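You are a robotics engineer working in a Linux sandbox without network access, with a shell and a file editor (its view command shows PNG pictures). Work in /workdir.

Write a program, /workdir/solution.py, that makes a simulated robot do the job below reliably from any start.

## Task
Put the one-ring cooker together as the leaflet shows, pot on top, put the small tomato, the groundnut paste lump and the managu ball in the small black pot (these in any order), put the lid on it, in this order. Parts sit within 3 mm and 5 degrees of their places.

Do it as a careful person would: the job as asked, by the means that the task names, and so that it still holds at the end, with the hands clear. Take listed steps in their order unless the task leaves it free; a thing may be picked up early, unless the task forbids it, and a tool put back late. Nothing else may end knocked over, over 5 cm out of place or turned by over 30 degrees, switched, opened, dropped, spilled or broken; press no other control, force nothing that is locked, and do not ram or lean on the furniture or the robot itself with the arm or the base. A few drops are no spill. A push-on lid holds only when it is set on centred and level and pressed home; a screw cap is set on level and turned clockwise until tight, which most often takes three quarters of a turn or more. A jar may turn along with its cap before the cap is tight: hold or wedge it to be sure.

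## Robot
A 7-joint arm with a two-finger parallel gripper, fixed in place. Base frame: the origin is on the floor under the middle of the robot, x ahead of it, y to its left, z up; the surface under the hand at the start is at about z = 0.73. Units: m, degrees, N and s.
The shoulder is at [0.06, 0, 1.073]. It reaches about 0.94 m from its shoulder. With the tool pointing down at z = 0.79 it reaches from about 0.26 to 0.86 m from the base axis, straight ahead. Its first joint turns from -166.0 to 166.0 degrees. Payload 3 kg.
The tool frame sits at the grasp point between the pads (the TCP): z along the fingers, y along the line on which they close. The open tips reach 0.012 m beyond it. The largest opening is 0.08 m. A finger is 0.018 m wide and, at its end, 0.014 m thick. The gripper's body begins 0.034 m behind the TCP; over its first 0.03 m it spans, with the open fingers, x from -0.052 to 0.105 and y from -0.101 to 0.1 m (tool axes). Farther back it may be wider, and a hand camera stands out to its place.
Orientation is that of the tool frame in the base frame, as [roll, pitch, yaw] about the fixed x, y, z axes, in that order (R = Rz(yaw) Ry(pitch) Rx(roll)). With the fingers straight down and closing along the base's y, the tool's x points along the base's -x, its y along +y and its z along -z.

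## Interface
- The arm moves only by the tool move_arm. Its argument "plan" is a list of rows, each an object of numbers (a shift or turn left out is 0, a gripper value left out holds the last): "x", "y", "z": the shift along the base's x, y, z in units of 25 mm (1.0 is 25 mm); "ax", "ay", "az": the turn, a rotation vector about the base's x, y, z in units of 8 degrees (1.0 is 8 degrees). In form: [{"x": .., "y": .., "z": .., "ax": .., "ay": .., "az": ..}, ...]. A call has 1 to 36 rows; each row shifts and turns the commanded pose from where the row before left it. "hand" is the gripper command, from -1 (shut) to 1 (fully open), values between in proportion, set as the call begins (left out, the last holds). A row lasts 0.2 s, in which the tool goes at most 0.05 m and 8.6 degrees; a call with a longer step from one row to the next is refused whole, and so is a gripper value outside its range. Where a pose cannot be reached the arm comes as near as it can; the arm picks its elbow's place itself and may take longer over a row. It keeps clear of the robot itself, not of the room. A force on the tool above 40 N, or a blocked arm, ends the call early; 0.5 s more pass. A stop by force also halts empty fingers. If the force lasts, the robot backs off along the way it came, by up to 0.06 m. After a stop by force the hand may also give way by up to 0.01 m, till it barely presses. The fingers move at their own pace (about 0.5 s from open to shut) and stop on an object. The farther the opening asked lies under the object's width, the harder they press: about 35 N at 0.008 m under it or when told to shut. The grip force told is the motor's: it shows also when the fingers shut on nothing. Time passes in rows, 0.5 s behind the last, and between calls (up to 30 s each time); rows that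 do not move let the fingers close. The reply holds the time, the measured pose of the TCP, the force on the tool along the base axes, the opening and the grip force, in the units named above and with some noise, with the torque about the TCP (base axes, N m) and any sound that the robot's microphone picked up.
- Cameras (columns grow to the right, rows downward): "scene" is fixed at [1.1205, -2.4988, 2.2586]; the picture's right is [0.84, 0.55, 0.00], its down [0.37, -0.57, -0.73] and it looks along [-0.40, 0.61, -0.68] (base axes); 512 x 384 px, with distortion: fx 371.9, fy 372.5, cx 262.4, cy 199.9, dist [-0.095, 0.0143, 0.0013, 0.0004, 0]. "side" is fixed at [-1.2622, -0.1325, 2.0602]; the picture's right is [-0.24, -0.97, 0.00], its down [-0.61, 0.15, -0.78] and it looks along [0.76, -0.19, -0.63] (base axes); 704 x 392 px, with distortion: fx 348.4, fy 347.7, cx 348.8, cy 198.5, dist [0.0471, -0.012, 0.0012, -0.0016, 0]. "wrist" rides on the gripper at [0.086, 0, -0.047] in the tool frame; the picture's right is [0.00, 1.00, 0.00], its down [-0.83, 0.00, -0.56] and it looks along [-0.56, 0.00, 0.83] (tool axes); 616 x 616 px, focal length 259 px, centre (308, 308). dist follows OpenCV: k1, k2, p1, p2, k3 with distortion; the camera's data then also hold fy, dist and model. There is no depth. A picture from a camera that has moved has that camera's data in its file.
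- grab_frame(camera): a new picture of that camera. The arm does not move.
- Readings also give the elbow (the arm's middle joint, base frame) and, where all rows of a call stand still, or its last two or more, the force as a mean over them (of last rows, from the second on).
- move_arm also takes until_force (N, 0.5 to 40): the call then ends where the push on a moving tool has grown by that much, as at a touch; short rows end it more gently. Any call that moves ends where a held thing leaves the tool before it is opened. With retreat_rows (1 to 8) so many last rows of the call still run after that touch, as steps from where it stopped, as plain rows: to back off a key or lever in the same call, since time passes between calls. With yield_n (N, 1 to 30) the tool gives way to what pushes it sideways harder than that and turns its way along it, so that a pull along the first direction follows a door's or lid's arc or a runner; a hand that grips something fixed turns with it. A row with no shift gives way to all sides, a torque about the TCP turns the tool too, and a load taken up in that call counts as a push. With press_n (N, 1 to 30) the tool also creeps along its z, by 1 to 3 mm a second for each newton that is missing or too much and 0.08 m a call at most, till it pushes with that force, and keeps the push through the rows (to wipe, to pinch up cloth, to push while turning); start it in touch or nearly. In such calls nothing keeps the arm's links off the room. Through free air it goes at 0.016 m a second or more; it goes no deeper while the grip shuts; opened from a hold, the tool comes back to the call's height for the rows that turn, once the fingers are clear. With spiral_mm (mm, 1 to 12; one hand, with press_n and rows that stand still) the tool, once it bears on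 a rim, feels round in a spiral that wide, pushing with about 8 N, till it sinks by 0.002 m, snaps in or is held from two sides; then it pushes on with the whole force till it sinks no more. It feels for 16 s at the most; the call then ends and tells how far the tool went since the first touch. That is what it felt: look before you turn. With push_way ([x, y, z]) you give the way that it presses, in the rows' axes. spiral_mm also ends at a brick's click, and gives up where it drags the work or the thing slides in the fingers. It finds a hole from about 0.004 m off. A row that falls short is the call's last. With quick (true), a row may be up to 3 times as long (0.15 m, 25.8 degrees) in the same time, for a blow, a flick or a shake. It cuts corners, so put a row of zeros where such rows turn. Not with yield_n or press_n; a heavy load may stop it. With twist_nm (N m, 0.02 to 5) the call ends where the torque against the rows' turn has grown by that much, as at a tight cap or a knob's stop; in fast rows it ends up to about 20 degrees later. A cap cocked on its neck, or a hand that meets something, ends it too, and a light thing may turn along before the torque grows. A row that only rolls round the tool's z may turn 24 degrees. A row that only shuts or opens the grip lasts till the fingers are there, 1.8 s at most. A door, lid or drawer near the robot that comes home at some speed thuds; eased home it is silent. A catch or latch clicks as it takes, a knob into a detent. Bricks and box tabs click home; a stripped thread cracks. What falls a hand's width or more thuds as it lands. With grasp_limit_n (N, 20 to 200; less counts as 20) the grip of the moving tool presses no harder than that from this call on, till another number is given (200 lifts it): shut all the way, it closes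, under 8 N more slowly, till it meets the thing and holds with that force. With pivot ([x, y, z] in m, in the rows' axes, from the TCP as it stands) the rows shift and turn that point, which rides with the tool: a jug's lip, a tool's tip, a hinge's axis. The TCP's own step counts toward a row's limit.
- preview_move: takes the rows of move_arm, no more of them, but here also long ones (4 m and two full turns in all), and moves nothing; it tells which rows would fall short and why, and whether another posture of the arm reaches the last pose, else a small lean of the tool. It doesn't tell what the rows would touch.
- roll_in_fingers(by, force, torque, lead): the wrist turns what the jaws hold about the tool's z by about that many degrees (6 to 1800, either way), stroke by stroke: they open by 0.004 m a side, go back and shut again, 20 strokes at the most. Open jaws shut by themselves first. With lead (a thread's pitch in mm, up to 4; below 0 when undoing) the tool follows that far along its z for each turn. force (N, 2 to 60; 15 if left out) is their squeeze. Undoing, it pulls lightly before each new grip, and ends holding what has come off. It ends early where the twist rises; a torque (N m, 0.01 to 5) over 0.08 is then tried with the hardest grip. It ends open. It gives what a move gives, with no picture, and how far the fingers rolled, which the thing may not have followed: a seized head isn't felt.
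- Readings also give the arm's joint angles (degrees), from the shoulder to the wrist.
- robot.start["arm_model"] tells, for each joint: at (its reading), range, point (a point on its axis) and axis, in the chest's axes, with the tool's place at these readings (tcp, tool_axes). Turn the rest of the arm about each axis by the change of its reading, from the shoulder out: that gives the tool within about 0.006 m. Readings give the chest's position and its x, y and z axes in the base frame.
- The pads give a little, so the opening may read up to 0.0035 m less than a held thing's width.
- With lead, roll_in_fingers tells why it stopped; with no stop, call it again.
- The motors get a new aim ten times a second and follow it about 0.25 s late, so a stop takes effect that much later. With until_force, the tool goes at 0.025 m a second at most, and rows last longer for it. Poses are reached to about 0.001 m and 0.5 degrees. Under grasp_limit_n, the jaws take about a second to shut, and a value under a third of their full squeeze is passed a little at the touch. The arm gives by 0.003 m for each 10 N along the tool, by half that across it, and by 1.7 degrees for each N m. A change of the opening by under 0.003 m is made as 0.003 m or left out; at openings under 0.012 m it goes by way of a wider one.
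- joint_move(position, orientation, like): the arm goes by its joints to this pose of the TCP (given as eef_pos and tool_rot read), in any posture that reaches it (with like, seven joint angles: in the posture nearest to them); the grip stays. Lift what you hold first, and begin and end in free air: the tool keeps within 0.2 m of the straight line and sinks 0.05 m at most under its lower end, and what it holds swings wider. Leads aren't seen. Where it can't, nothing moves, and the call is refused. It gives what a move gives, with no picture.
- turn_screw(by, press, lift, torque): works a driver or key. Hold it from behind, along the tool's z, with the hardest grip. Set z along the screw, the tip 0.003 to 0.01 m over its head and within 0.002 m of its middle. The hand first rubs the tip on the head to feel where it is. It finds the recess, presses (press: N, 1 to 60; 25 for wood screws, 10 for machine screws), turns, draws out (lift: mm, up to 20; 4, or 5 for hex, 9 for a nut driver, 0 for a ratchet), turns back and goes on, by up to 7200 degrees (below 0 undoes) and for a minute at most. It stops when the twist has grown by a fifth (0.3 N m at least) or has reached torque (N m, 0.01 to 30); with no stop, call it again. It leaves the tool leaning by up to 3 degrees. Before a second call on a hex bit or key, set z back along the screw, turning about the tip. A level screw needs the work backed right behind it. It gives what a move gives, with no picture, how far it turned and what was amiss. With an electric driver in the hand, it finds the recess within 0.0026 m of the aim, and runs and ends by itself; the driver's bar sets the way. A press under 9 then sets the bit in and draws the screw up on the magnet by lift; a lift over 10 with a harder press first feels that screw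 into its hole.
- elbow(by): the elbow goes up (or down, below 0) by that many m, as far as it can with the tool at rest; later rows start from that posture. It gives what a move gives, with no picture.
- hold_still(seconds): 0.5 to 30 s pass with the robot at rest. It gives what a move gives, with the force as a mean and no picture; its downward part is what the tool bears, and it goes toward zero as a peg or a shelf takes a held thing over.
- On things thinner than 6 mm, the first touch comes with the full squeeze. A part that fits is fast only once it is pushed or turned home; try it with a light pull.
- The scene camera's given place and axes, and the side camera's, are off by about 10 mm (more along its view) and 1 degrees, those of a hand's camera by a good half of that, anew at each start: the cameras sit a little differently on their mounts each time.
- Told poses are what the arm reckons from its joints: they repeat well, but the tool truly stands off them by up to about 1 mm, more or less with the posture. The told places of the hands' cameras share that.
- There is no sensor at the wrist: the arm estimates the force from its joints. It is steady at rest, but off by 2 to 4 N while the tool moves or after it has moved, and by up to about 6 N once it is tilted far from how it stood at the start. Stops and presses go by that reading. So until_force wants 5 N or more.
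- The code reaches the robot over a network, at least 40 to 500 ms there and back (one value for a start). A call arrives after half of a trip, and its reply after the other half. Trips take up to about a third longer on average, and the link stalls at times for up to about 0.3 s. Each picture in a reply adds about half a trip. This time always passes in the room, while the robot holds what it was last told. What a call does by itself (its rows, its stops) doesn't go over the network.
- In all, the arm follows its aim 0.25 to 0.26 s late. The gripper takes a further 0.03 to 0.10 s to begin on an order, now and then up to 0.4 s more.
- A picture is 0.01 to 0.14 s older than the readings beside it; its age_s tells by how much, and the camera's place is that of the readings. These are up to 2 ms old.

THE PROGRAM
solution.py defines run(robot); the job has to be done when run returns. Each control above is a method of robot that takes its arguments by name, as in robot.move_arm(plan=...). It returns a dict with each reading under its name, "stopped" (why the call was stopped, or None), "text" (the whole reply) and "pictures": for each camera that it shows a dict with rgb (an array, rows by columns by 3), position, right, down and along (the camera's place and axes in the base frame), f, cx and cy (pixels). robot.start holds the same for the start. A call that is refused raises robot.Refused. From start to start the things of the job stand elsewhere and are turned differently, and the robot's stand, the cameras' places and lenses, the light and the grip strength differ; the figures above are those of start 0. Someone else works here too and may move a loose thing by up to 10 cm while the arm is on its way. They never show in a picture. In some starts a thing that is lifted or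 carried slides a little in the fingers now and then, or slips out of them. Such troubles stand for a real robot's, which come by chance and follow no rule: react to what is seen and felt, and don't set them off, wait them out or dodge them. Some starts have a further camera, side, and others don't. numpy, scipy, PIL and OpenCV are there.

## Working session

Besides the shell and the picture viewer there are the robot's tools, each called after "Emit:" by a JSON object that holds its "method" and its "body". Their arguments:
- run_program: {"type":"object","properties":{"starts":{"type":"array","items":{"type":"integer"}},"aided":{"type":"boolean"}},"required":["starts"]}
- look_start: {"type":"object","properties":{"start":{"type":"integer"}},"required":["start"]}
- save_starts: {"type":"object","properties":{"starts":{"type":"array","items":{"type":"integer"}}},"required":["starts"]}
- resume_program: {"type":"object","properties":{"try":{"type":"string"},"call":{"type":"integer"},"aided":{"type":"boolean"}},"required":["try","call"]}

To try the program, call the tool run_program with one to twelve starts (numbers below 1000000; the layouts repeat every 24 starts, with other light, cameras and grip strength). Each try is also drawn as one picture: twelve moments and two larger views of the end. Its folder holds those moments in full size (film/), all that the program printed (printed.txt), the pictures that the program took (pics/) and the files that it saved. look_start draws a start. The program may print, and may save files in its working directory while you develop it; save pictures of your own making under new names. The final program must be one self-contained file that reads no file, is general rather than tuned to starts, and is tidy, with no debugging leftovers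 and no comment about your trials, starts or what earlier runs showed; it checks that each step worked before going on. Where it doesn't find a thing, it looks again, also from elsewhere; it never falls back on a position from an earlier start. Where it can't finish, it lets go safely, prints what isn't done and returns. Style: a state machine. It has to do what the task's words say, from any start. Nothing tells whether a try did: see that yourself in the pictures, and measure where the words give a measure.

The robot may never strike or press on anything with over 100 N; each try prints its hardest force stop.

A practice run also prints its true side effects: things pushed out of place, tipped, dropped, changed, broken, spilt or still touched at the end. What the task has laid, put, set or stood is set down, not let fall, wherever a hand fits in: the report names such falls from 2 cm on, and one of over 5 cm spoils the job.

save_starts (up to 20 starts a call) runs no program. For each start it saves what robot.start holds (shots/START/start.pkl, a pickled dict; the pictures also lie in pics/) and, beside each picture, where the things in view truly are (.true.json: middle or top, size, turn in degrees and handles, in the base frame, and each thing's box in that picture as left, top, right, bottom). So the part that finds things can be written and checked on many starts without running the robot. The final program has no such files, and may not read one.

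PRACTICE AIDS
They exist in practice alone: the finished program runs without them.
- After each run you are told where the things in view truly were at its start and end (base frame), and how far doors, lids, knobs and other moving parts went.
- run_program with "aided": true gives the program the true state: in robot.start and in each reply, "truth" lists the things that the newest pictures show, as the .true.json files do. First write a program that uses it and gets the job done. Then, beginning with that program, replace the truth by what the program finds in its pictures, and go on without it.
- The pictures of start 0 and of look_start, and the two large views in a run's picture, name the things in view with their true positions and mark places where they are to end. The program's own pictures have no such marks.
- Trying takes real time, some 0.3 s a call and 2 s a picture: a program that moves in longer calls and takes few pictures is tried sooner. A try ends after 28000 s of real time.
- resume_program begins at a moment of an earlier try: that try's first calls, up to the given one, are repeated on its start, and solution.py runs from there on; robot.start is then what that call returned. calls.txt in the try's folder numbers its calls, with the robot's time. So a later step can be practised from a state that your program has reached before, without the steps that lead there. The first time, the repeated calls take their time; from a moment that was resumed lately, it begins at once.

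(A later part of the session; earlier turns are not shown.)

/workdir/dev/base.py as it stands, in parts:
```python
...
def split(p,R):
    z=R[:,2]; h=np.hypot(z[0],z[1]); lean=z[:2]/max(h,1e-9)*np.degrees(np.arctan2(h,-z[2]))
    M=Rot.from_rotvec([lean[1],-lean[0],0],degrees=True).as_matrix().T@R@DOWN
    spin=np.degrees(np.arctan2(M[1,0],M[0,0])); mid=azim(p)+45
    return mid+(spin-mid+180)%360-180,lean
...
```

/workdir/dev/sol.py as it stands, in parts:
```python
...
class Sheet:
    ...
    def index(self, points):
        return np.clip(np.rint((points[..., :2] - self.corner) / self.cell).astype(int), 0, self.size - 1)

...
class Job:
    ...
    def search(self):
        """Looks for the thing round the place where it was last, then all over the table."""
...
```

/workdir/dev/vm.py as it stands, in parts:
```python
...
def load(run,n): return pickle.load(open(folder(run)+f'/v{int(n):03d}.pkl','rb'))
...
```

```bash
cd /workdir; cat > dev/lg.sh <<'E'
#!/bin/bash
# lg.sh run:start from-pattern to-pattern [all]
d=$(printf "/workdir/runs/%03d_start%s" ${1%%:*} ${1##*:})
sed -n "/$2/,/$3/p" $d/log.txt | grep -v PIC | sed -e "s/STOP stopped in /STOP /; s/the force on the tool changed by as much as was.*/touch/; s/np.float64//; s/{'until_force': \(.\)}/uf\1/; s/{'hand': \([-0-9.]*\)}/h\1/" | if [ -n "$4" ]; then cat; else grep -v '^  #.*\]  $'; fi | cut -c1-165
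E
chmod +x dev/lg.sh; dev/lg.sh 18:99 "choose groundnut" "carry groundnut" all; dev/lg.sh 18:98 "choose groundnut" "search groundnut" all; cat runs/018_start101/log.txt | cut -c1-120 | grep -v PIC | head -20
```

```text
== choose groundnut paste -> APPROACH cpu0.0
   plan ([-13.722, 0.35, 0.762, 0.0, 0.0, 0.0], (0.0)) cpu0.3
  #150 321.4s n21 h0.525 [0.3996, -0.0826, 0.8609] s14 p0.2 r0.2 w0.061 g0.1 F[-0.9, 0.1, 1.8]  
   track groundnut paste True [0.3986, -0.0825, 0.738] y-0.0 t0.0 1.00/66 c0.93 err[-1.4, -0.5, -0.3] dy3.0 tt0
  #152 323.9s n6 h0.525 [0.3981, -0.0822, 0.8017] s14 p-0.2 r0.0 w0.061 g0.1 F[2.3, 1.0, -0.2]  
   track groundnut paste True [0.3982, -0.0828, 0.738] y-0.0 t0.0 1.00/62 c0.90 err[-1.8, -0.8, -0.3] dy3.0 tt0
== approach groundnut paste -> GRASP cpu0.8
  #154 327.8s n13 uf8 [0.3983, -0.0819, 0.7618] s14 p-0.2 r0.0 w0.061 g0.0 F[-0.6, -1.5, -1.0]  
  #155 329.3s n3 h0.275 [0.3983, -0.0819, 0.7618] s14 p-0.2 r0.0 w0.051 g0.0 F[-0.6, -1.5, -1.0]  
  #156 330.6s n3 h0.375 [0.3983, -0.0819, 0.7618] s14 p-0.2 r0.0 w0.055 g0.1 F[-0.6, -1.5, -0.9]  
  #157 332.1s n3 h0.242 [0.3983, -0.0819, 0.7618] s14 p-0.2 r0.0 w0.05 g0.2 F[-0.7, -1.5, -1.0]  
  #158 333.4s n3 h0.342 [0.3983, -0.0819, 0.7618] s14 p-0.2 r0.0 w0.054 g0.1 F[-0.6, -1.5, -1.0]  
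  #159 334.9s n3 h0.21 [0.3983, -0.0819, 0.7618] s14 p-0.2 r0.0 w0.048 g0.0 F[-0.6, -1.5, -0.9]  
  #160 336.5s n3 h0.31 [0.3983, -0.0819, 0.7618] s14 p-0.2 r0.0 w0.052 g0.2 F[-0.6, -1.5, -1.0]  
  #161 337.8s n3 h0.177 [0.3983, -0.0819, 0.7618] s14 p-0.2 r0.0 w0.047 g0.0 F[-0.6, -1.5, -1.0]  
  #162 339.5s n3 h0.277 [0.3983, -0.0819, 0.7618] s14 p-0.2 r0.0 w0.051 g0.1 F[-0.6, -1.5, -1.0]  
  #163 341.2s n3 h0.145 [0.3983, -0.0819, 0.7618] s14 p-0.2 r0.0 w0.0455 g0.3 F[-0.6, -1.6, -1.0]  
  #164 342.7s n3 h0.245 [0.3984, -0.0819, 0.7619] s14 p-0.2 r0.0 w0.0494 g0.0 F[-0.6, -1.6, -1.0]  
  #165 343.8s n3 h0.112 [0.3984, -0.0819, 0.7618] s14 p-0.2 r0.0 w0.0434 g1.0 F[-0.5, -1.6, -1.0] STOP row 3: the held thing left the tool; the commanded pose is  
  #166 345.3s n3 h0.212 [0.3984, -0.0819, 0.7619] s14 p-0.2 r0.0 w0.0484 g0.1 F[-0.6, -1.5, -0.9]  
  #167 346.4s n3 h0.08 [0.3984, -0.0819, 0.7618] s14 p-0.2 r0.0 w0.043 g0.1 F[-0.6, -1.5, -1.0] STOP row 3: the held thing left the tool; the commanded pose is  
  #168 347.8s n3 h0.18 [0.3984, -0.0819, 0.7619] s14 p-0.2 r0.0 w0.047 g0.1 F[-0.6, -1.5, -1.0]  
  #169 348.9s n3 h0.047 [0.3984, -0.0819, 0.7618] s14 p-0.2 r0.0 w0.042 g0.0 F[-0.6, -1.5, -0.9] STOP row 2: the held thing left the tool; the commanded pose is  
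  #170 350.3s n3 h0.147 [0.3984, -0.0819, 0.7618] s14 p-0.2 r0.0 w0.046 g0.1 F[-0.7, -1.5, -1.0]  
  #171 351.3s n3 h0.015 [0.3984, -0.0819, 0.7618] s14 p-0.2 r0.0 w0.0401 g1.4 F[-0.7, -1.5, -0.9] STOP row 2: the held thing left the tool; the commanded pose is  
== grasp groundnut paste -> CARRY cpu0.1
  #172 353.4s n7  [0.3982, -0.0815, 0.7816] s14 p-0.2 r0.0 w0.0408 g1.3 F[2.3, 0.2, -1.6]  
  #173 360.2s n29  [0.7397, 0.0107, 0.9314] s-71 p0.2 r0.1 w0.0408 g0.7 F[-0.1, 0.7, -0.9]  
== carry groundnut paste -> SET_DOWN cpu0.3
== choose groundnut paste -> APPROACH cpu0.0
   plan None cpu0.3
== approach groundnut paste -> SEARCH cpu0.3
  #186 375.9s n10  [0.525, 0.0521, 0.9866] s-71 p-0.1 r0.1 w0.0539 g0.1 F[0.2, 0.9, 1.2]  
  #188 379.8s n14  [0.4718, -0.0565, 0.9852] s19 p-0.1 r-0.1 w0.0539 g0.1 F[-0.1, 1.6, 0.2]  
  #190 383.7s n14  [0.5617, -0.1376, 0.986] s101 p0.0 r0.1 w0.0539 g0.1 F[0.3, 1.5, -0.5]  
   locate groundnut paste True [0.5699, -0.0379, 0.738] y-0.0 t0.0 0.96/132 c0.88 err[-1.1, -0.9, -0.3] dy-5.0 tt0
== search groundnut paste -> APPROACH cpu1.2
  #1 1.7s n3 {'hand': 1.0} [0.3691, 0.2639, 1.12] s-40 p-0.0 r0.0 w0.08 g0.0 F[-1.0, 1.5, 1.4]  
  #2 4.0s n9  [0.4017, 0.292, 1.1199] s-0 p-0.2 r-0.2 w0.08 g0.1 F[-1.9, 1.6, 1.1]  
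  #4 6.9s n11  [0.5094, -0.0009, 1.1203] s0 p0.1 r-0.0 w0.08 g0.1 F[-0.8, 1.4, 0.9]  
  #6 10.0s n12  [0.3778, -0.3183, 1.1197] s0 p0.2 r0.1 w0.08 g0.0 F[-0.6, 0.8, 1.1]  
  #8 12.7s n10  [0.1371, -0.4434, 1.1202] s-0 p0.0 r0.1 w0.08 g0.1 F[-0.7, 0.6, 0.1]  
  #10 19.0s n28  [0.3775, 0.3188, 1.1202] s-0 p0.2 r0.0 w0.08 g0.0 F[-0.6, 0.9, 0.6]  
  #12 21.6s n10  [0.1376, 0.443, 1.1201] s-0 p-0.2 r0.1 w0.08 g0.1 F[-1.4, 0.9, 0.9]  
== find_cooker  -> FIND_COOKER cpu0.3
  #14 22.9s n3 {'hand': 1.0} [0.1377, 0.4429, 1.1201] s-0 p-0.2 r0.1 w0.08 g0.1 F[-1.5, 1.0, 1.0]  
  #15 24.9s n7  [0.2846, 0.3891, 1.1202] s0 p-0.1 r-0.0 w0.08 g0.1 F[-0.4, 0.2, 1.2]  
  #17 28.6s n15  [0.5091, -0.0003, 1.1204] s0 p0.2 r0.0 w0.08 g0.0 F[-0.7, 0.7, 1.2]  
  #19 31.6s n12  [0.3771, -0.3175, 1.1198] s0 p-0.1 r-0.3 w0.08 g0.0 F[-1.3, -0.2, 0.7]  
  #21 34.3s n10  [0.1377, -0.4431, 1.1199] s-0 p-0.0 r0.0 w0.08 g0.1 F[-0.7, 0.9, 0.3]  
  #23 40.6s n28  [0.3774, 0.3179, 1.12] s-0 p0.2 r-0.1 w0.08 g0.0 F[-0.7, 0.2, 0.5]  
  #25 43.2s n10  [0.1371, 0.4433, 1.1198] s0 p-0.1 r0.3 w0.08 g0.0 F[-0.6, 0.9, 0.7]  
== find_cooker  -> FIND_COOKER cpu0.2
  #27 44.5s n3  [0.1373, 0.4433, 1.1198] s0 p-0.1 r0.3 w0.08 g0.0 F[-0.5, 0.9, 0.7]  
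  #28 47.1s n10  [0.1375, 0.4434, 1.1202] s45 p-0.3 r-0.0 w0.08 g0.1 F[-1.1, 0.4, 1.6]  
== finish  -> END cpu0.0
Not in place: burner crown, burner cap, pan support, pot, managu ball, tomato, groundnut paste, lid
```

```bash
cd /workdir; cat > dev/t_food.py <<'E'
import re,glob,sys
name=sys.argv[2] if len(sys.argv)>2 else 'groundnut paste'
for f in sorted(glob.glob(f'/workdir/runs/{sys.argv[1]}_start*/log.txt')):
    L=open(f).read().split('\n'); print(f.split('/')[-2])
    for i,l in enumerate(L):
        if l.startswith(f'== approach {name} -> GRASP'):
            o=[]
            for m in L[i+1:]:
                if m.startswith('== set_down') or m.startswith('== recover') or '-> SEARCH' in m: o.append(m[3:12]+m[m.index('->'):m.index('->')+10]); break
                g=re.search(r"(?:'hand': ([-0-9.]+)\})?\s+\[[^\]]*\] s(\S+) p(\S+) r\S+ w(\S+) g(\S+) F",m)
                if g:
                    h=re.search(r"'hand': ([-0-9.]+)",m)
                    if h:
                        a=(float(h[1])+1)*40
                        if o and isinstance(last,float) and a>last: last=a; continue
                        last=a
                        if a<(48.5 if 'paste' in name else 60): o.append(f"{a:.1f}>{float(g[4])*1000:.1f}/{g[5]}{'!' if 'STOP' in m else ''}")
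                    else:
                        last=None
                        if any('>' in x for x in o): o.append(f"({float(g[4])*1000:.1f}/{g[5]}{'!' if 'STOP' in m else ''})")
            print('   ',' '.join(o))
E
python3 dev/t_food.py 018; dev/lg.sh 18:99 "carry groundnut" "choose lid" all | cut -c1-140; grep -n -i "sound\|broke\|crack" runs/018_start99/*.txt | head
```

```text
018_start100
    48.4>48.9/0.1 47.1>46.8/0.8 45.8>46.0/0.4 44.5>43.2/1.3! 43.2>43.4/1.4 (43.4/0.7) (43.4/1.1) (43.4/1.0) (43.4/0.8) (52.5/0.1) (52.5/0.0) set_down -> VERIFY 
018_start101
018_start102
    48.4>48.6/0.0 47.1>46.9/0.3 45.8>46.0/1.0 44.5>44.2/1.2! 43.2>42.9/0.1! 41.9>41.8/0.0! 40.6>40.7/1.8 (40.7/2.7) (40.7/2.3) (40.7/3.0) (40.7/2.6) (52.8/0.1) (52.8/0.1) set_down -> VERIFY 
018_start103
    48.4>48.1/0.2 47.1>47.4/0.4 45.8>45.7/0.9! 44.5>43.7/2.0! (44.5/1.2) (44.5/1.7) (44.5/0.9) (44.5/0.7) (52.6/0.1) (52.6/0.1) set_down -> VERIFY 
018_start104
    48.4>48.2/0.1 47.1>47.2/0.0 45.8>45.5/7.6 (45.9/0.1) (45.9/0.0) set_down -> RECOVER
    48.4>47.9/0.2 47.1>46.9/0.5 45.8>45.5/0.1! 44.5>37.3/9.5! (44.9/1.1) (44.6/0.1) set_down -> RECOVER
    48.4>48.5/0.0 47.1>46.5/0.1 45.8>45.5/0.1 44.5>44.6/0.0 43.2>41.3/1.5 (44.6/0.0) (44.6/0.0) set_down -> RECOVER
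    48.4>47.9/0.0 47.1>46.9/0.0 45.8>45.9/0.0 44.5>44.2/0.0 43.2>43.2/0.4 41.9>40.9/2.2! (40.6/1.7) (40.6/1.4) (40.6/1.3) (40.6/1.4) (52.5/0.1) (52.5/0.0) set_down -> VERIFY 
018_start105
    48.4>48.1/0.6 47.1>47.5/0.4 45.8>46.0/1.4 (46.0/1.2) (46.0/1.2) (46.0/1.2) (46.0/1.6) (52.9/0.0) (52.9/0.1) set_down -> VERIFY 
018_start106
    48.4>48.1/0.1 47.1>47.0/0.2 45.8>44.0/1.2 44.5>44.3/1.5! (44.3/1.6) (44.3/0.9) (44.3/0.9) (44.3/1.0) (53.2/0.2) (53.2/0.0) set_down -> VERIFY 
018_start107
    48.4>48.8/0.3 47.1>47.3/1.4! (47.3/1.4) (47.3/1.5) (47.3/1.1) (47.3/1.3) (54.1/0.1) (54.1/0.0) set_down -> VERIFY 
018_start96
    48.4>48.5/0.4 47.1>46.1/0.6! 45.8>45.1/1.3! 44.5>44.6/2.1! (44.6/1.9) (44.6/1.5) (44.6/1.8) (44.6/2.0) (52.8/0.0) (52.8/0.0) set_down -> VERIFY 
018_start97
    48.4>48.8/0.1 47.1>46.9/0.5 45.8>43.9/1.5 (43.9/1.1) (43.9/1.0) (43.9/0.9) (43.9/1.2) (53.1/0.1) (53.1/0.0) set_down -> VERIFY 
018_start98
018_start99
    48.4>48.0/0.0 47.1>47.0/0.0 45.8>45.5/0.3 44.5>43.4/1.0! 43.2>43.0/0.1! 41.9>42.0/0.0! 40.6>40.1/1.4! (40.8/1.3) (40.8/0.7) (40.8/1.5) (40.8/1.2) (52.8/0.0) (52.8/0.1) set_down -> VERIFY 
== carry groundnut paste -> SET_DOWN cpu0.3
   held True [0.7399, 0.01, 0.908] y-70.0 t0.2 slid [-0.1 -0.  -0.1] 0.66/38 c0.45 err[-0.0, -1.0, -0.3] dy1.0 tt0
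   measure cooker [0.7499, -0.0216, 0.73] y-0.1 t0.0 0.88/181 c0.32 err[-0.1, -1.6, -0.0] dy-0.1 tt0
   measure pot [0.7514, -0.0209, 0.834] y90.0 t0.0 0.95/191 c0.46 err[0.4, -0.9, -0.0] dy0.0 tt0
  #175 363.1s n7  [0.7395, 0.0105, 0.8919] s-71 p0.2 r0.1 w0.0408 g1.5 F[0.3, 0.0, -0.9]  
  #176 366.0s n11 uf5 [0.7397, 0.0106, 0.8806] s-71 p0.2 r0.1 w0.0408 g1.2 F[0.6, -0.2, 0.2]  
  #177 367.5s n3 h0.325 [0.7398, 0.0103, 0.8805] s-71 p-0.1 r0.1 w0.0528 g0.0 F[0.8, 1.1, 0.6]  
  #178 370.0s n9  [0.7396, 0.0103, 0.91] s-71 p-0.2 r0.1 w0.0528 g0.0 F[-1.3, 0.0, -1.0]  
  #179 371.8s n5  [0.7394, 0.0102, 0.9701] s-71 p-0.1 r0.1 w0.0528 g0.1 F[-1.8, 0.0, -1.1]  
== set_down groundnut paste -> VERIFY cpu0.5
  #180 374.2s n8  [0.758, -0.0515, 1.0397] s-72 p29.9 r-0.0 w0.0528 g0.0 F[0.0, 0.2, 0.4]  
   measure cooker [0.7501, -0.0224, 0.73] y-0.1 t0.0 1.00/66 c0.12 err[0.1, -2.4, -0.0] dy-0.1 tt0
   measure pot [0.7513, -0.0216, 0.834] y89.8 t0.0 1.00/312 c0.66 err[0.3, -1.6, -0.0] dy-0.2 tt0
   locate managu ball False
   locate tomato True [0.7242, -0.0363, 0.838] y0.0 t0.0 0.98/54 c0.83 err[-0.8, -1.3, -0.3] dy-2.0 tt0
   locate groundnut paste True [0.7386, 0.0067, 0.838] y-0.0 t0.0 0.74/50 c0.62 err[-1.4, -3.3, -0.3] dy-4.0 tt0
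   seated pot True [ 1.   0.8 -0. ] [0.7513, -0.0216, 0.834] y89.8 t0.0
== verify groundnut paste -> CHOOSE cpu0.7
== choose lid -> APPROACH cpu0.0
```

```bash
cd /workdir; python3 dev/t_food.py 018 tomato | grep -v ^018 | sed 's/5[2-9]\.[0-9]>[0-9.]*\/0\.[012] //g'; echo;  python3 dev/t_food.py 018 "managu ball" | grep -v ^018 | sed 's/5[3-9]\.[0-9]>[0-9.]*\/0\.[012] //g'; python3 - <<'E'
import pickle
rec=pickle.load(open('/workdir/runs/018_start104/rec.pkl','rb'))
seen=None
for i,(n,d) in enumerate(rec):
    for t in d.get('truth') or []:
        if 'paste' in t['name'] and d['pictures'] and (t.get('size'),t.get('centre'))!=seen: seen=(t.get('size'),t.get('centre')); print(i,{k:v for k,v in t.items() if k!='box'})
    if 'STOP' and d.get('stopped') and 'left' in d['stopped']: last=d['text']
print(last)
E
```

```text
    50.7>51.0/0.1 49.4>49.9/0.0 48.1>47.8/0.0 46.8>47.1/0.6 45.5>45.8/2.6 (45.8/2.9) (45.8/3.2) (45.8/3.8) (45.8/3.1) (53.8/0.0) (53.8/0.0) set_down -> VERIFY 
    50.7>51.3/0.0 49.4>49.3/0.1 48.1>48.2/0.1 46.8>45.8/4.2 (45.8/3.7) (45.8/3.5) (45.8/3.0) (45.8/3.5) (53.7/0.1) (53.7/0.1) set_down -> VERIFY 
    50.7>50.3/0.1 49.4>49.3/0.1 48.1>47.1/3.5 (47.1/4.0) (47.1/3.9) (47.1/3.5) (47.1/3.5) (54.1/0.0) (54.1/0.0) set_down -> VERIFY 
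    50.7>50.5/0.0 49.4>49.5/0.0 48.1>47.9/0.8 46.8>47.2/1.3 45.5>46.5/3.9 (46.5/4.1) (46.2/2.6) (46.2/3.3) (46.2/3.0) (54.1/0.0) (54.1/0.2) set_down -> VERIFY 
    50.7>51.2/0.1 49.4>49.1/0.1 48.1>48.3/0.0 46.8>46.0/3.0 (46.0/3.2) (46.0/3.2) (46.0/2.9) (46.0/3.4) (54.0/0.1) (54.0/0.1) set_down -> VERIFY 
    50.7>51.0/0.3 49.4>48.9/0.1 48.1>48.1/0.1 46.8>45.9/4.1 (45.9/3.9) (45.9/4.2) (45.9/4.9) (45.9/4.0) (54.0/0.1) (54.0/0.1) set_down -> VERIFY 
    50.7>50.8/0.0 49.4>49.9/0.1 48.1>48.1/0.2 46.8>46.4/4.9 (46.5/0.1) (46.5/0.1) set_down -> RECOVER
    50.7>51.0/0.0 49.4>49.0/0.1 48.1>48.0/0.1 46.8>47.3/1.0 45.5>42.9/16.5! (42.6/15.8) (42.4/15.7) (42.4/15.8) (45.4/0.1) (53.6/0.1) (53.6/0.1) set_down -> VERIFY 
    50.7>50.4/0.1 49.4>49.2/0.0 48.1>48.2/0.1 46.8>45.4/4.0 (45.4/3.2) (45.4/3.7) (45.4/3.4) (45.4/3.4) (54.2/0.0) (54.2/0.0) set_down -> VERIFY 
    50.7>50.8/0.0 49.4>49.8/0.1 48.1>47.9/0.5 46.8>46.5/0.0 45.5>44.9/3.4 (44.9/3.3) (44.9/3.3) (44.9/3.2) (44.9/3.3) (53.8/0.1) (53.8/0.1) set_down -> VERIFY 
    50.7>50.8/0.2 49.4>49.6/0.1 48.1>47.8/0.2 46.8>47.0/1.2 45.5>46.1/4.1 (46.1/4.0) (46.1/4.0) (46.1/3.9) (46.1/3.9) (53.9/0.1) (53.9/0.0) set_down -> VERIFY 
    50.7>50.9/0.1 49.4>49.9/0.0 48.1>47.9/0.2 46.8>46.8/0.0 45.5>45.6/0.0 44.2>43.0/3.7 (43.0/3.9) (43.0/3.8) (43.0/4.3) (43.0/3.6) (54.0/0.0) (54.0/0.1) set_down -> VERIFY 

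    52.4>52.5/0.1 51.1>49.9/4.4 (49.9/4.2) (49.9/4.3) (49.9/4.9) (49.9/4.3) (56.9/0.1) (56.9/0.0) set_down -> VERIFY 
    52.4>52.1/0.1 51.1>51.3/0.1 49.8>50.2/0.0 48.5>48.6/1.5 47.2>44.0/20.9! (47.1/0.0) (47.1/0.1) set_down -> RECOVER
    52.4>51.9/0.1 51.1>51.0/0.1 49.8>49.9/0.4 48.5>48.0/0.1 47.2>47.3/0.3 45.9>46.4/0.5 44.6>45.1/3.2 (45.1/3.1) (45.1/3.5) (45.1/2.9) (45.1/3.8) (57.2/0.0) (57.2/0.0) set_down -> VERIFY 
    52.4>52.5/0.1 51.1>50.3/3.9 (50.3/4.1) (50.3/4.2) (50.3/3.8) (50.3/4.0) (57.3/0.0) (57.3/0.1) set_down -> VERIFY 
    52.4>52.8/0.1 51.1>51.5/2.0 49.8>50.5/4.0 (50.5/3.8) (50.5/4.0) (50.5/3.9) (50.5/4.4) (57.8/0.1) (57.8/0.1) set_down -> VERIFY 
    52.4>52.7/0.1 51.1>51.0/0.2 49.8>47.3/16.7! (47.3/16.3) (47.3/16.8) (47.3/16.5) (47.3/15.9) (57.1/0.1) (57.1/0.0) set_down -> VERIFY 
    52.4>52.7/0.0 51.1>50.8/0.0 49.8>48.9/5.0! (48.9/4.4) (48.9/4.1) (48.9/5.0) (48.9/4.9) (57.0/0.1) (57.0/0.1) set_down -> VERIFY 
    52.4>52.0/0.1 51.1>51.2/0.0 49.8>48.9/4.0 (48.9/4.0) (48.9/3.7) (48.9/3.8) (48.9/3.3) (56.9/0.1) (56.9/0.1) set_down -> VERIFY 
    52.4>52.8/0.0 51.1>51.4/2.1! (51.4/2.0) (51.4/1.6) (51.4/2.2) (51.4/1.6) (58.3/0.1) (58.3/0.0) set_down -> VERIFY 
    52.4>52.5/0.1 51.1>51.5/0.0 49.8>50.2/1.5 48.5>49.8/3.6 (49.8/3.8) (49.8/3.9) (49.8/4.3) (49.8/3.3) (56.8/0.1) (56.8/0.0) set_down -> VERIFY 
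    52.4>52.2/0.1 51.1>51.3/0.1 49.8>50.2/0.1 48.5>48.4/1.2 47.2>43.5/25.1! (47.0/0.0) (47.0/0.0) set_down -> RECOVER
    52.4>51.9/0.0 51.1>51.0/0.0 49.8>49.9/0.2 48.5>48.7/2.5 (48.7/3.0) (48.7/3.1) (48.7/2.7) (48.7/2.2) (56.8/0.1) (56.8/0.1) set_down -> VERIFY 
    52.4>52.6/0.0 51.1>49.9/4.5 (49.9/4.6) (49.9/4.1) (49.9/3.7) (49.9/4.5) (56.9/0.0) (56.9/0.0) set_down -> VERIFY 
0 {'name': 'groundnut paste lump', 'centre': [0.384, 0.206, 0.755], 'size': [0.05, 0.047, 0.034], 'yaw': -125.0, 'tilt': 0, 'foot_top_z': [0.738, 0.772]}
264 {'name': 'groundnut paste lump', 'centre': [0.422, 0.271, 0.755], 'size': [0.05, 0.047, 0.034], 'yaw': -25.0, 'tilt': 152, 'foot_top_z': [0.725, 0.785]}
352 {'name': 'groundnut paste lump', 'centre': [0.623, 0.551, 0.925], 'size': [0.05, 0.047, 0.034], 'yaw': 54.0, 'tilt': 152, 'foot_top_z': [0.896, 0.955]}
359 {'name': 'groundnut paste lump', 'centre': [0.624, 0.551, 0.855], 'size': [0.05, 0.047, 0.034], 'yaw': 54.0, 'tilt': 152, 'foot_top_z': [0.825, 0.885]}
377 {'name': 'groundnut paste lump', 'centre': [0.623, 0.551, 0.855], 'size': [0.05, 0.047, 0.034], 'yaw': 54.0, 'tilt': 152, 'foot_top_z': [0.825, 0.885]}
time_s: 807.5
eef_pos: [0.4205, 0.2735, 0.7615]
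tool_rot: [179.9, -0.3, 179.7]
force: [1.2, -0.4, 2.0]
mean force: [1.16, -0.41, 2.04]
moment: [-0.07, 0.07, -0.12]
opening: 0.0409
finger_force: 2.2
joint angles: [30.4, 24.4, 5.1, 143.7, -8.4, 12.4, 43.5]
elbow: [0.2331, 0.1098, 1.3271]
joints allow a turn about the tool's z of: [130.0, -290.0]
chest position: [-0.0, 0.0001, 1.0731]
chest axes: [[1.0, 0.0, 0.0], [0.0, 1.0, 0.0], [0.0, 0.0, 1.0]]
stopped in row 3: the held thing left the tool; the commanded pose is now the measured one
```

```bash
cd /workdir; sed -n '132,135p;158,161p' runs/017_start75/calls.txt | cut -c1-120; cat > solution.py <<'E'
import numpy as np
def run(robot):
    rng=np.random.default_rng(0); out=[]
    def h(w,n=3): return robot.move_arm(plan=[{}]*n,hand=float(w/40-1))
    for w in np.r_[np.arange(49,44.4,-0.25),np.arange(48.5,44.9,-0.25)]:
        h(54,1); a=h(w,1); b=robot.hold_still(seconds=1.0)
        out.append(f"{w:.2f}>{a['opening']*1000:.1f}/{a['finger_force']}{'!' if a['stopped'] else ''},{b['opening']*1000:.1f}/{b['finger_force']}")
    print('  '.join(out))
    out=[]; h(54,1)
    for w in np.arange(53,44.9,-0.5):
        a=h(w,1); out.append(f"{w:.2f}>{a['opening']*1000:.1f}/{a['finger_force']}{'!' if a['stopped'] else ''}")
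        if a['finger_force']>10: break
    print('steps','  '.join(out)); h(60)
E
```

```text
132 281.3 s move_arm
133 282.6 s move_arm
134 284.1 s move_arm
135 285.4 s move_arm
158 328.1 s grab_frame
159 331.7 s move_arm
160 333.1 s move_arm
161 334.4 s move_arm
```

Emit:
{"method": "resume_program", "body": {"try": "017_start75", "call": 133, "aided": true}}

```text
start 75: the program ran to its end; ended at 435 s after 121 calls; force stops 0; side effects: none; picture: runs/019_start75/film.png
truly, at the start (base frame, m): burner crown middle [0.825, 0.255, 0.74], turned 168.0 degrees; little burner cap middle [0.728, 0.209, 0.737], turned -28.0 degrees; square pan support middle [0.539, 0.245, 0.753], turned 12.0 degrees; small black pot middle [0.536, -0.255, 0.769], turned -173.0 degrees; small tomato middle [0.56, -0.091, 0.757], turned -73.0 degrees; groundnut paste lump middle [0.4, -0.082, 0.755], turned 177.0 degrees; managu ball middle [0.481, -0.086, 0.758], turned 177.0 degrees; steel pot lid middle [0.771, -0.287, 0.75], turned -91.0 degrees; upper burr middle [0.565, 0.415, 0.74], turned -90.0 degrees; crank grip middle [0.655, 0.39, 0.758], turned -90.0 degrees; lower burr middle [0.565, 0.505, 0.737], turned -90.0 degrees; prep board middle [0.48, -0.087, 0.734], turned 177.0 degrees; spacer collar middle [0.655, 0.455, 0.745], turned -90.0 degrees
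truly, at the end (base frame, m): burner crown middle [0.75, -0.02, 0.802], turned -135.0 degrees; little burner cap middle [0.75, -0.019, 0.813], turned -43.0 degrees; square pan support middle [0.75, -0.02, 0.811], turned 0.0 degrees; small black pot middle [0.751, -0.019, 0.873], turned -90.0 degrees; small tomato middle [0.559, -0.091, 0.757], turned -72.0 degrees; pot top [0.751, -0.019, 0.838], turned -90.0 degrees; groundnut paste lump middle [0.4, -0.082, 0.755], turned 177.0 degrees; managu ball middle [0.79, -0.021, 0.858], turned 177.0 degrees; steel pot lid middle [0.771, -0.287, 0.75], turned -91.0 degrees; prep board middle [0.48, -0.087, 0.734], turned 177.0 degrees; one-ring cooker middle [0.748, -0.02, 0.769], turned -90.0 degrees; leaflet middle [0.986, -0.02, 0.863], turned -90.0 degrees
49.00>49.3/0.1,49.3/0.2  48.75>48.4/0.0,48.4/0.1  48.50>48.4/0.1,48.4/0.1  48.25>48.4/0.0,48.4/0.0  48.00>48.4/0.0,48.4/0.1  47.75>47.5/0.3,47.5/0.3  47.50>47.7/0.4,47.7/0.3  47.25>46.1/3.5,46.1/3.3  47.00>47.3/0.6,47.3/0.9  46.75>47.0/1.5,47.0/1.6  46.50>43.7/17.4,46.6/0.5  46.25>46.3/1.7,46.3/1.4  46.00>45.2/3.2,45.2/3.0  45.75>45.9/0.8,46.1/1.3  45.50>45.5/1.4,45.5/1.4  45.25>44.6/4.1,44.6/4.1  45.00>45.4/1.9,45.4/2.0  44.75>45.2/2.2,45.2/2.7  44.50>45.2/2.0,45.2/2.1  48.50>48.1/0.0,48.1/0.0  48.25>48.1/0.0,48.1/0.0  48.00>48.1/0.2,48.1/0.0  47.75>48.1/0.2,48.1/0.2  47.50>47.2/0.0,47.2/0.1  47.25>47.2/0.2,47.2/0.0  47.00>47.2/0.1,47.2/0.1  46.75>47.2/0.0,47.2/0.0  46.50>46.3/1.1,46.3/0.0  46.25>46.4/0.3,46.4/0.3  46.00>46.4/0.7,46.4/0.1  45.75>45.7/1.0,45.7/0.9  45.50>44.6/3.3,44.6/3.2  45.25>45.4/0.5,45.5/0.7  45.00>45.2/1.0,45.2/1.5
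steps 53.00>54.2/0.2  52.50>54.2/0.1  52.00>51.1/0.1  51.50>51.1/0.1  51.00>51.1/0.0  50.50>51.1/0.2  50.00>51.1/0.1  49.50>51.1/0.0  49.00>48.1/0.0  48.50>48.1/0.0  48.00>48.1/0.1  47.50>48.1/0.0  47.00>48.1/0.1  46.50>48.1/0.1  46.00>45.5/0.7  45.50>45.5/0.8  45.00>45.2/0.9
```

```bash
cd /workdir; cat > solution.py <<'E'
import numpy as np
def run(robot):
    def h(w,n=1): return robot.move_arm(plan=[{}]*n,hand=float(w/40-1))
    def z(d,step): n=int(abs(d)/step); return robot.move_arm(plan=[{'z':d/n/25}]*n+[{},{}])
    def s(a): return f"{a['opening']*1000:.1f}/{a['finger_force']}{'!' if a['stopped'] else ''} z{a['eef_pos'][2]*1000:.1f} F{a['force'][2]}"
    for w in (48,47,46,45,44,43,42,44,45,46):
        h(56); z(20,5); a=h(w); o=[f"{w}: {a['opening']*1000:.1f}"]
        o.append(s(z(-12,3)))
        o.append(s(z(-4,1))); o.append(s(z(-4,1)))
        o.append(s(robot.hold_still(seconds=1.5)))
        o.append('up '+s(z(8,2))); o.append(s(robot.hold_still(seconds=3)))
        z(-8,2)
        print(' | '.join(o))
    h(60)
E
```

```text
(no output)
```

Emit:
{"method": "resume_program", "body": {"try": "017_start75", "call": 159, "aided": true}}

```text
start 75: the program ran to its end; ended at 526 s after 101 calls; force stops 0; side effects: none; picture: runs/020_start75/film.png
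truly, at the start (base frame, m): burner crown middle [0.825, 0.255, 0.74], turned 168.0 degrees; little burner cap middle [0.728, 0.209, 0.737], turned -28.0 degrees; square pan support middle [0.539, 0.245, 0.753], turned 12.0 degrees; small black pot middle [0.536, -0.255, 0.769], turned -173.0 degrees; small tomato middle [0.56, -0.091, 0.757], turned -73.0 degrees; groundnut paste lump middle [0.4, -0.082, 0.755], turned 177.0 degrees; managu ball middle [0.481, -0.086, 0.758], turned 177.0 degrees; steel pot lid middle [0.771, -0.287, 0.75], turned -91.0 degrees; upper burr middle [0.565, 0.415, 0.74], turned -90.0 degrees; crank grip middle [0.655, 0.39, 0.758], turned -90.0 degrees; lower burr middle [0.565, 0.505, 0.737], turned -90.0 degrees; prep board middle [0.48, -0.087, 0.734], turned 177.0 degrees; spacer collar middle [0.655, 0.455, 0.745], turned -90.0 degrees
truly, at the end (base frame, m): square pan support middle [0.75, -0.02, 0.811], turned 0.0 degrees; small black pot middle [0.751, -0.019, 0.873], turned -90.0 degrees; groundnut paste lump middle [0.395, -0.081, 0.755], turned 171.0 degrees; steel pot lid middle [0.771, -0.287, 0.75], turned -91.0 degrees; prep board middle [0.48, -0.087, 0.734], turned 177.0 degrees; one-ring cooker middle [0.748, -0.02, 0.769], turned -90.0 degrees
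48: 47.9 | 47.9/0.1 z769.6 F0.8 | 47.9/0.1 z765.6 F0.8 | 47.9/0.0 z761.5 F-0.7 | 47.9/0.1 z761.6 F-0.8 | up 47.9/0.1 z769.2 F-1.8 | 47.9/0.1 z769.2 F-1.7
47: 46.8 | 46.8/0.1 z769.0 F0.7 | 46.8/0.1 z765.9 F0.6 | 46.8/0.1 z761.9 F-0.5 | 46.8/0.0 z761.9 F-0.4 | up 46.8/0.1 z769.2 F-2.0 | 46.8/0.0 z769.2 F-1.8
46: 45.7 | 45.7/0.0 z769.6 F-0.3 | 46.1/0.8 z765.8 F0.9 | 45.9/0.9 z761.5 F-0.3 | 45.9/0.8 z761.5 F-0.5 | up 45.7/0.0 z769.5 F-1.3 | 45.7/0.0 z769.4 F-1.2
45: 44.8 | 45.0/0.4 z768.9 F-0.4 | 45.4/0.9 z765.9 F0.5 | 45.2/0.7 z761.2 F0.0 | 45.2/0.6 z761.2 F-0.4 | up 45.2/0.3 z768.9 F-2.2 | 45.2/0.4 z768.9 F-2.3
44: 44.1 | 44.5/0.0 z769.4 F-0.1 | 44.6/2.4 z766.7 F3.7 | 44.5/0.7 z761.5 F-0.6 | 44.5/0.6 z761.5 F-0.6 | up 44.5/0.2 z769.7 F-2.5 | 44.5/0.5 z769.7 F-2.4
43: 43.4 | 43.0/1.6 z769.4 F1.6 | 43.7/2.8 z767.3 F4.9 | 43.0/1.0 z761.6 F1.4 | 43.2/1.1 z761.6 F1.1 | up 43.0/1.2! z769.7 F-1.2 | 43.0/1.3 z769.5 F-1.4
42: 42.1 | 42.3/0.2 z770.3 F0.0 | 42.1/1.8 z766.1 F1.5 | 42.1/2.0 z762.4 F2.5 | 42.3/2.0 z762.3 F2.1 | up 42.1/1.6 z769.4 F-1.9 | 42.1/1.2 z769.4 F-1.7
44: 44.3 | 44.3/0.2 z769.8 F0.3 | 43.9/0.5 z765.7 F-0.2 | 43.9/1.5 z761.7 F1.6 | 43.9/0.6 z761.6 F1.0 | up 43.9/1.0 z769.5 F-2.0 | 43.9/1.1 z769.4 F-2.1
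45: 44.8 | 44.8/0.0 z769.6 F-0.5 | 45.2/0.5 z766.1 F0.6 | 45.2/0.4 z761.7 F1.3 | 45.2/0.6 z761.7 F1.0 | up 45.2/0.1 z769.5 F-1.1 | 45.2/0.6 z769.5 F-1.2
46: 46.1 | 46.1/0.0 z770.1 F-0.6 | 46.1/0.1 z765.8 F0.0 | 46.3/0.3 z762.2 F0.2 | 46.3/0.5 z762.2 F0.1 | up 46.1/0.0 z769.7 F-1.4 | 46.1/0.0 z769.7 F-1.5
```

```bash
cd /workdir; sed -i 's/for w in (48,47,46,45,44,43,42,44,45,46):/w0=47.5 if robot.start["eef_pos"][0]>0.52 else 51\n    for w in w0-np.array([-1,0,1,2,3,4,5,2,1]):/; s/h(56); z(20,5)/h(60); z(20,5)/' solution.py; cat solution.py | head -9
```

```text
import numpy as np
def run(robot):
    def h(w,n=1): return robot.move_arm(plan=[{}]*n,hand=float(w/40-1))
    def z(d,step): n=int(abs(d)/step); return robot.move_arm(plan=[{'z':d/n/25}]*n+[{},{}])
    def s(a): return f"{a['opening']*1000:.1f}/{a['finger_force']}{'!' if a['stopped'] else ''} z{a['eef_pos'][2]*1000:.1f} F{a['force'][2]}"
    w0=47.5 if robot.start["eef_pos"][0]>0.52 else 51
    for w in w0-np.array([-1,0,1,2,3,4,5,2,1]):
        h(60); z(20,5); a=h(w); o=[f"{w}: {a['opening']*1000:.1f}"]
        o.append(s(z(-12,3)))
```

Emit:
{"method": "resume_program", "body": {"try": "017_start75", "call": 133, "aided": true}}

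```text
start 75: the program ran to its end; ended at 459 s after 91 calls; force stops 0; side effects: none; picture: runs/021_start75/film.png
truly, at the start (base frame, m): burner crown middle [0.825, 0.255, 0.74], turned 168.0 degrees; little burner cap middle [0.728, 0.209, 0.737], turned -28.0 degrees; square pan support middle [0.539, 0.245, 0.753], turned 12.0 degrees; small black pot middle [0.536, -0.255, 0.769], turned -173.0 degrees; small tomato middle [0.56, -0.091, 0.757], turned -73.0 degrees; groundnut paste lump middle [0.4, -0.082, 0.755], turned 177.0 degrees; managu ball middle [0.481, -0.086, 0.758], turned 177.0 degrees; steel pot lid middle [0.771, -0.287, 0.75], turned -91.0 degrees; upper burr middle [0.565, 0.415, 0.74], turned -90.0 degrees; crank grip middle [0.655, 0.39, 0.758], turned -90.0 degrees; lower burr middle [0.565, 0.505, 0.737], turned -90.0 degrees; prep board middle [0.48, -0.087, 0.734], turned 177.0 degrees; spacer collar middle [0.655, 0.455, 0.745], turned -90.0 degrees
truly, at the end (base frame, m): square pan support middle [0.75, -0.02, 0.811], turned 0.0 degrees; small black pot middle [0.751, -0.019, 0.873], turned -90.0 degrees; small tomato middle [0.561, -0.091, 0.756], turned -63.0 degrees; groundnut paste lump middle [0.4, -0.082, 0.755], turned 177.0 degrees; steel pot lid middle [0.771, -0.287, 0.75], turned -91.0 degrees; prep board middle [0.48, -0.087, 0.734], turned 177.0 degrees; one-ring cooker middle [0.748, -0.02, 0.769], turned -90.0 degrees; leaflet middle [0.986, -0.02, 0.863], turned -90.0 degrees
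48.5: 48.4 | 48.4/0.1 z772.1 F0.0 | 48.4/0.2 z767.9 F-1.0 | 48.4/0.1 z763.9 F-1.0 | 48.4/0.0 z764.0 F-1.1 | up 48.4/0.1 z771.7 F-1.3 | 48.4/0.0 z771.7 F-1.5
47.5: 47.3 | 47.3/0.1 z771.4 F-0.2 | 47.3/0.2 z767.8 F0.6 | 47.3/0.1 z763.9 F0.3 | 47.3/0.2 z764.0 F0.5 | up 47.3/0.1 z771.5 F-0.6 | 47.3/0.0 z771.5 F-0.7
46.5: 46.4 | 46.6/0.3 z771.4 F0.4 | 46.6/0.7 z767.7 F0.1 | 46.6/0.3 z763.3 F0.2 | 46.6/0.7 z763.3 F-0.1 | up 46.6/0.1 z771.9 F-1.6 | 46.6/0.6 z771.9 F-1.7
45.5: 45.7 | 45.5/1.4 z771.3 F0.1 | 45.7/1.8 z768.4 F2.3 | 45.7/2.2 z763.9 F2.6 | 45.9/2.1 z763.9 F2.2 | up 45.9/1.4 z771.3 F-1.3 | 45.9/1.9 z771.3 F-1.3
44.5: 44.8 | 45.2/2.0 z771.0 F-0.5 | 45.2/2.0 z768.8 F2.1 | 45.4/3.0 z765.0 F4.0 | 45.4/2.2 z765.0 F4.2 | up 45.4/3.3 z771.3 F-1.4 | 45.4/3.0 z771.3 F-1.3
43.5: 43.4 | 44.1/2.1 z772.2 F3.0 | 44.5/2.6 z769.2 F2.7 | 44.3/5.2 z765.3 F5.0 | 44.3/5.1 z765.3 F5.0 | up 44.5/5.6 z771.2 F-1.6 | 44.5/5.6 z771.2 F-1.6
42.5: 42.5 | 43.6/2.5 z772.7 F4.5 | 43.7/4.0 z770.1 F4.9 | 43.6/5.9 z767.0 F8.3 | 43.6/5.8 z767.0 F8.1 | up 43.7/6.1 z771.6 F-1.7 | 43.7/6.3 z771.6 F-1.6
45.5: 45.7 | 45.7/0.1 z771.5 F-0.1 | 45.7/0.6 z767.2 F0.0 | 45.9/1.4 z763.7 F0.1 | 45.7/1.7 z763.7 F0.1 | up 45.9/1.3 z771.3 F-0.7 | 45.9/1.6 z771.3 F-0.7
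46.5: 47.0 | 47.0/0.0 z771.4 F0.1 | 47.0/0.1 z767.6 F0.0 | 47.0/0.1 z763.6 F-0.1 | 47.0/0.1 z763.6 F0.1 | up 47.0/0.0 z771.4 F-1.7 | 47.0/0.0 z771.4 F-1.5
```

Emit:
{"method": "resume_program", "body": {"try": "017_start75", "call": 108, "aided": true}}

```text
start 75: the program ran to its end; ended at 409 s after 91 calls; force stops 0; side effects: none; picture: runs/022_start75/film.png
truly, at the start (base frame, m): burner crown middle [0.825, 0.255, 0.74], turned 168.0 degrees; little burner cap middle [0.728, 0.209, 0.737], turned -28.0 degrees; square pan support middle [0.539, 0.245, 0.753], turned 12.0 degrees; small black pot middle [0.536, -0.255, 0.769], turned -173.0 degrees; small tomato middle [0.56, -0.091, 0.757], turned -73.0 degrees; groundnut paste lump middle [0.4, -0.082, 0.755], turned 177.0 degrees; managu ball middle [0.481, -0.086, 0.758], turned 177.0 degrees; steel pot lid middle [0.771, -0.287, 0.75], turned -91.0 degrees; upper burr middle [0.565, 0.415, 0.74], turned -90.0 degrees; crank grip middle [0.655, 0.39, 0.758], turned -90.0 degrees; lower burr middle [0.565, 0.505, 0.737], turned -90.0 degrees; prep board middle [0.48, -0.087, 0.734], turned 177.0 degrees; spacer collar middle [0.655, 0.455, 0.745], turned -90.0 degrees
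truly, at the end (base frame, m): burner crown middle [0.75, -0.02, 0.802], turned -135.0 degrees; little burner cap middle [0.75, -0.019, 0.813], turned -43.0 degrees; square pan support middle [0.75, -0.02, 0.811], turned 0.0 degrees; small black pot middle [0.751, -0.019, 0.873], turned -90.0 degrees; small tomato middle [0.56, -0.089, 0.756], turned -73.0 degrees; pot top [0.751, -0.019, 0.838], turned -90.0 degrees; groundnut paste lump middle [0.401, -0.082, 0.755], turned 177.0 degrees; managu ball middle [0.48, -0.087, 0.758], turned -179.0 degrees; steel pot lid middle [0.771, -0.287, 0.75], turned -91.0 degrees; prep board middle [0.48, -0.087, 0.734], turned 177.0 degrees; one-ring cooker middle [0.748, -0.02, 0.769], turned -90.0 degrees
52: 52.2 | 52.2/0.1 z772.3 F-0.5 | 52.2/0.1 z768.0 F-0.7 | 52.2/0.0 z764.9 F-0.7 | 52.2/0.1 z764.9 F-0.6 | up 52.2/0.2 z772.4 F-0.9 | 52.2/0.0 z772.4 F-0.9
51: 51.1 | 51.1/0.0 z772.7 F-0.2 | 51.1/0.0 z768.7 F-0.6 | 49.9/4.1 z765.7 F2.1 | 49.9/2.8 z765.7 F2.3 | up 49.9/3.6 z772.4 F-1.2 | 49.9/2.8 z772.4 F-1.0
50: 49.9 | 49.9/0.0 z772.7 F-0.1 | 50.2/1.2 z769.0 F2.8 | 50.8/2.1 z767.1 F6.8 | 50.8/2.5 z767.1 F7.0 | up 50.6/1.5 z771.9 F-1.1 | 50.6/1.5 z771.9 F-1.0
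49: 48.6 | 48.8/0.1 z772.5 F-0.7 | 49.3/2.0 z769.9 F5.3 | 50.0/3.7 z768.1 F9.8 | 50.0/3.5 z768.0 F9.6 | up 49.7/2.6 z772.3 F-1.9 | 49.7/2.9 z772.2 F-2.0
48: 48.1 | 48.2/0.5 z772.8 F1.1 | 48.8/2.3 z770.4 F6.1 | 48.8/5.6 z768.4 F11.8 | 48.8/5.1 z768.4 F11.7 | up 49.0/4.0 z772.2 F-1.5 | 49.0/4.0 z772.2 F-1.3
47: 47.2 | 47.5/7.7 z771.9 F0.1 | 44.3/18.0 z771.5 F7.9 | 48.8/4.9 z764.8 F1.1 | 48.8/4.7 z764.8 F0.9 | up 48.8/4.8 z772.5 F-2.5 | 48.8/4.5 z772.5 F-2.4
46: 45.7 | 46.3/1.8 z773.7 F3.6 | 47.0/3.7 z771.6 F9.0 | 47.5/6.8 z769.1 F14.6 | 47.5/6.1 z769.1 F14.2 | up 47.2/5.7 z772.0 F-0.4 | 47.2/5.6 z772.0 F-0.6
49: 49.3 | 49.3/0.0 z772.8 F-0.5 | 49.5/0.5 z768.7 F0.7 | 49.7/3.5 z766.9 F6.1 | 49.7/2.8 z766.9 F6.0 | up 49.5/1.8 z772.2 F-1.9 | 49.5/2.5 z772.2 F-2.0
50: 49.7 | 49.7/0.0 z772.3 F-0.8 | 49.7/0.0 z768.5 F0.4 | 50.2/1.4 z764.9 F2.0 | 50.0/1.6 z764.7 F1.6 | up 50.0/1.1 z772.2 F-2.2 | 50.0/1.3 z772.2 F-2.3
```

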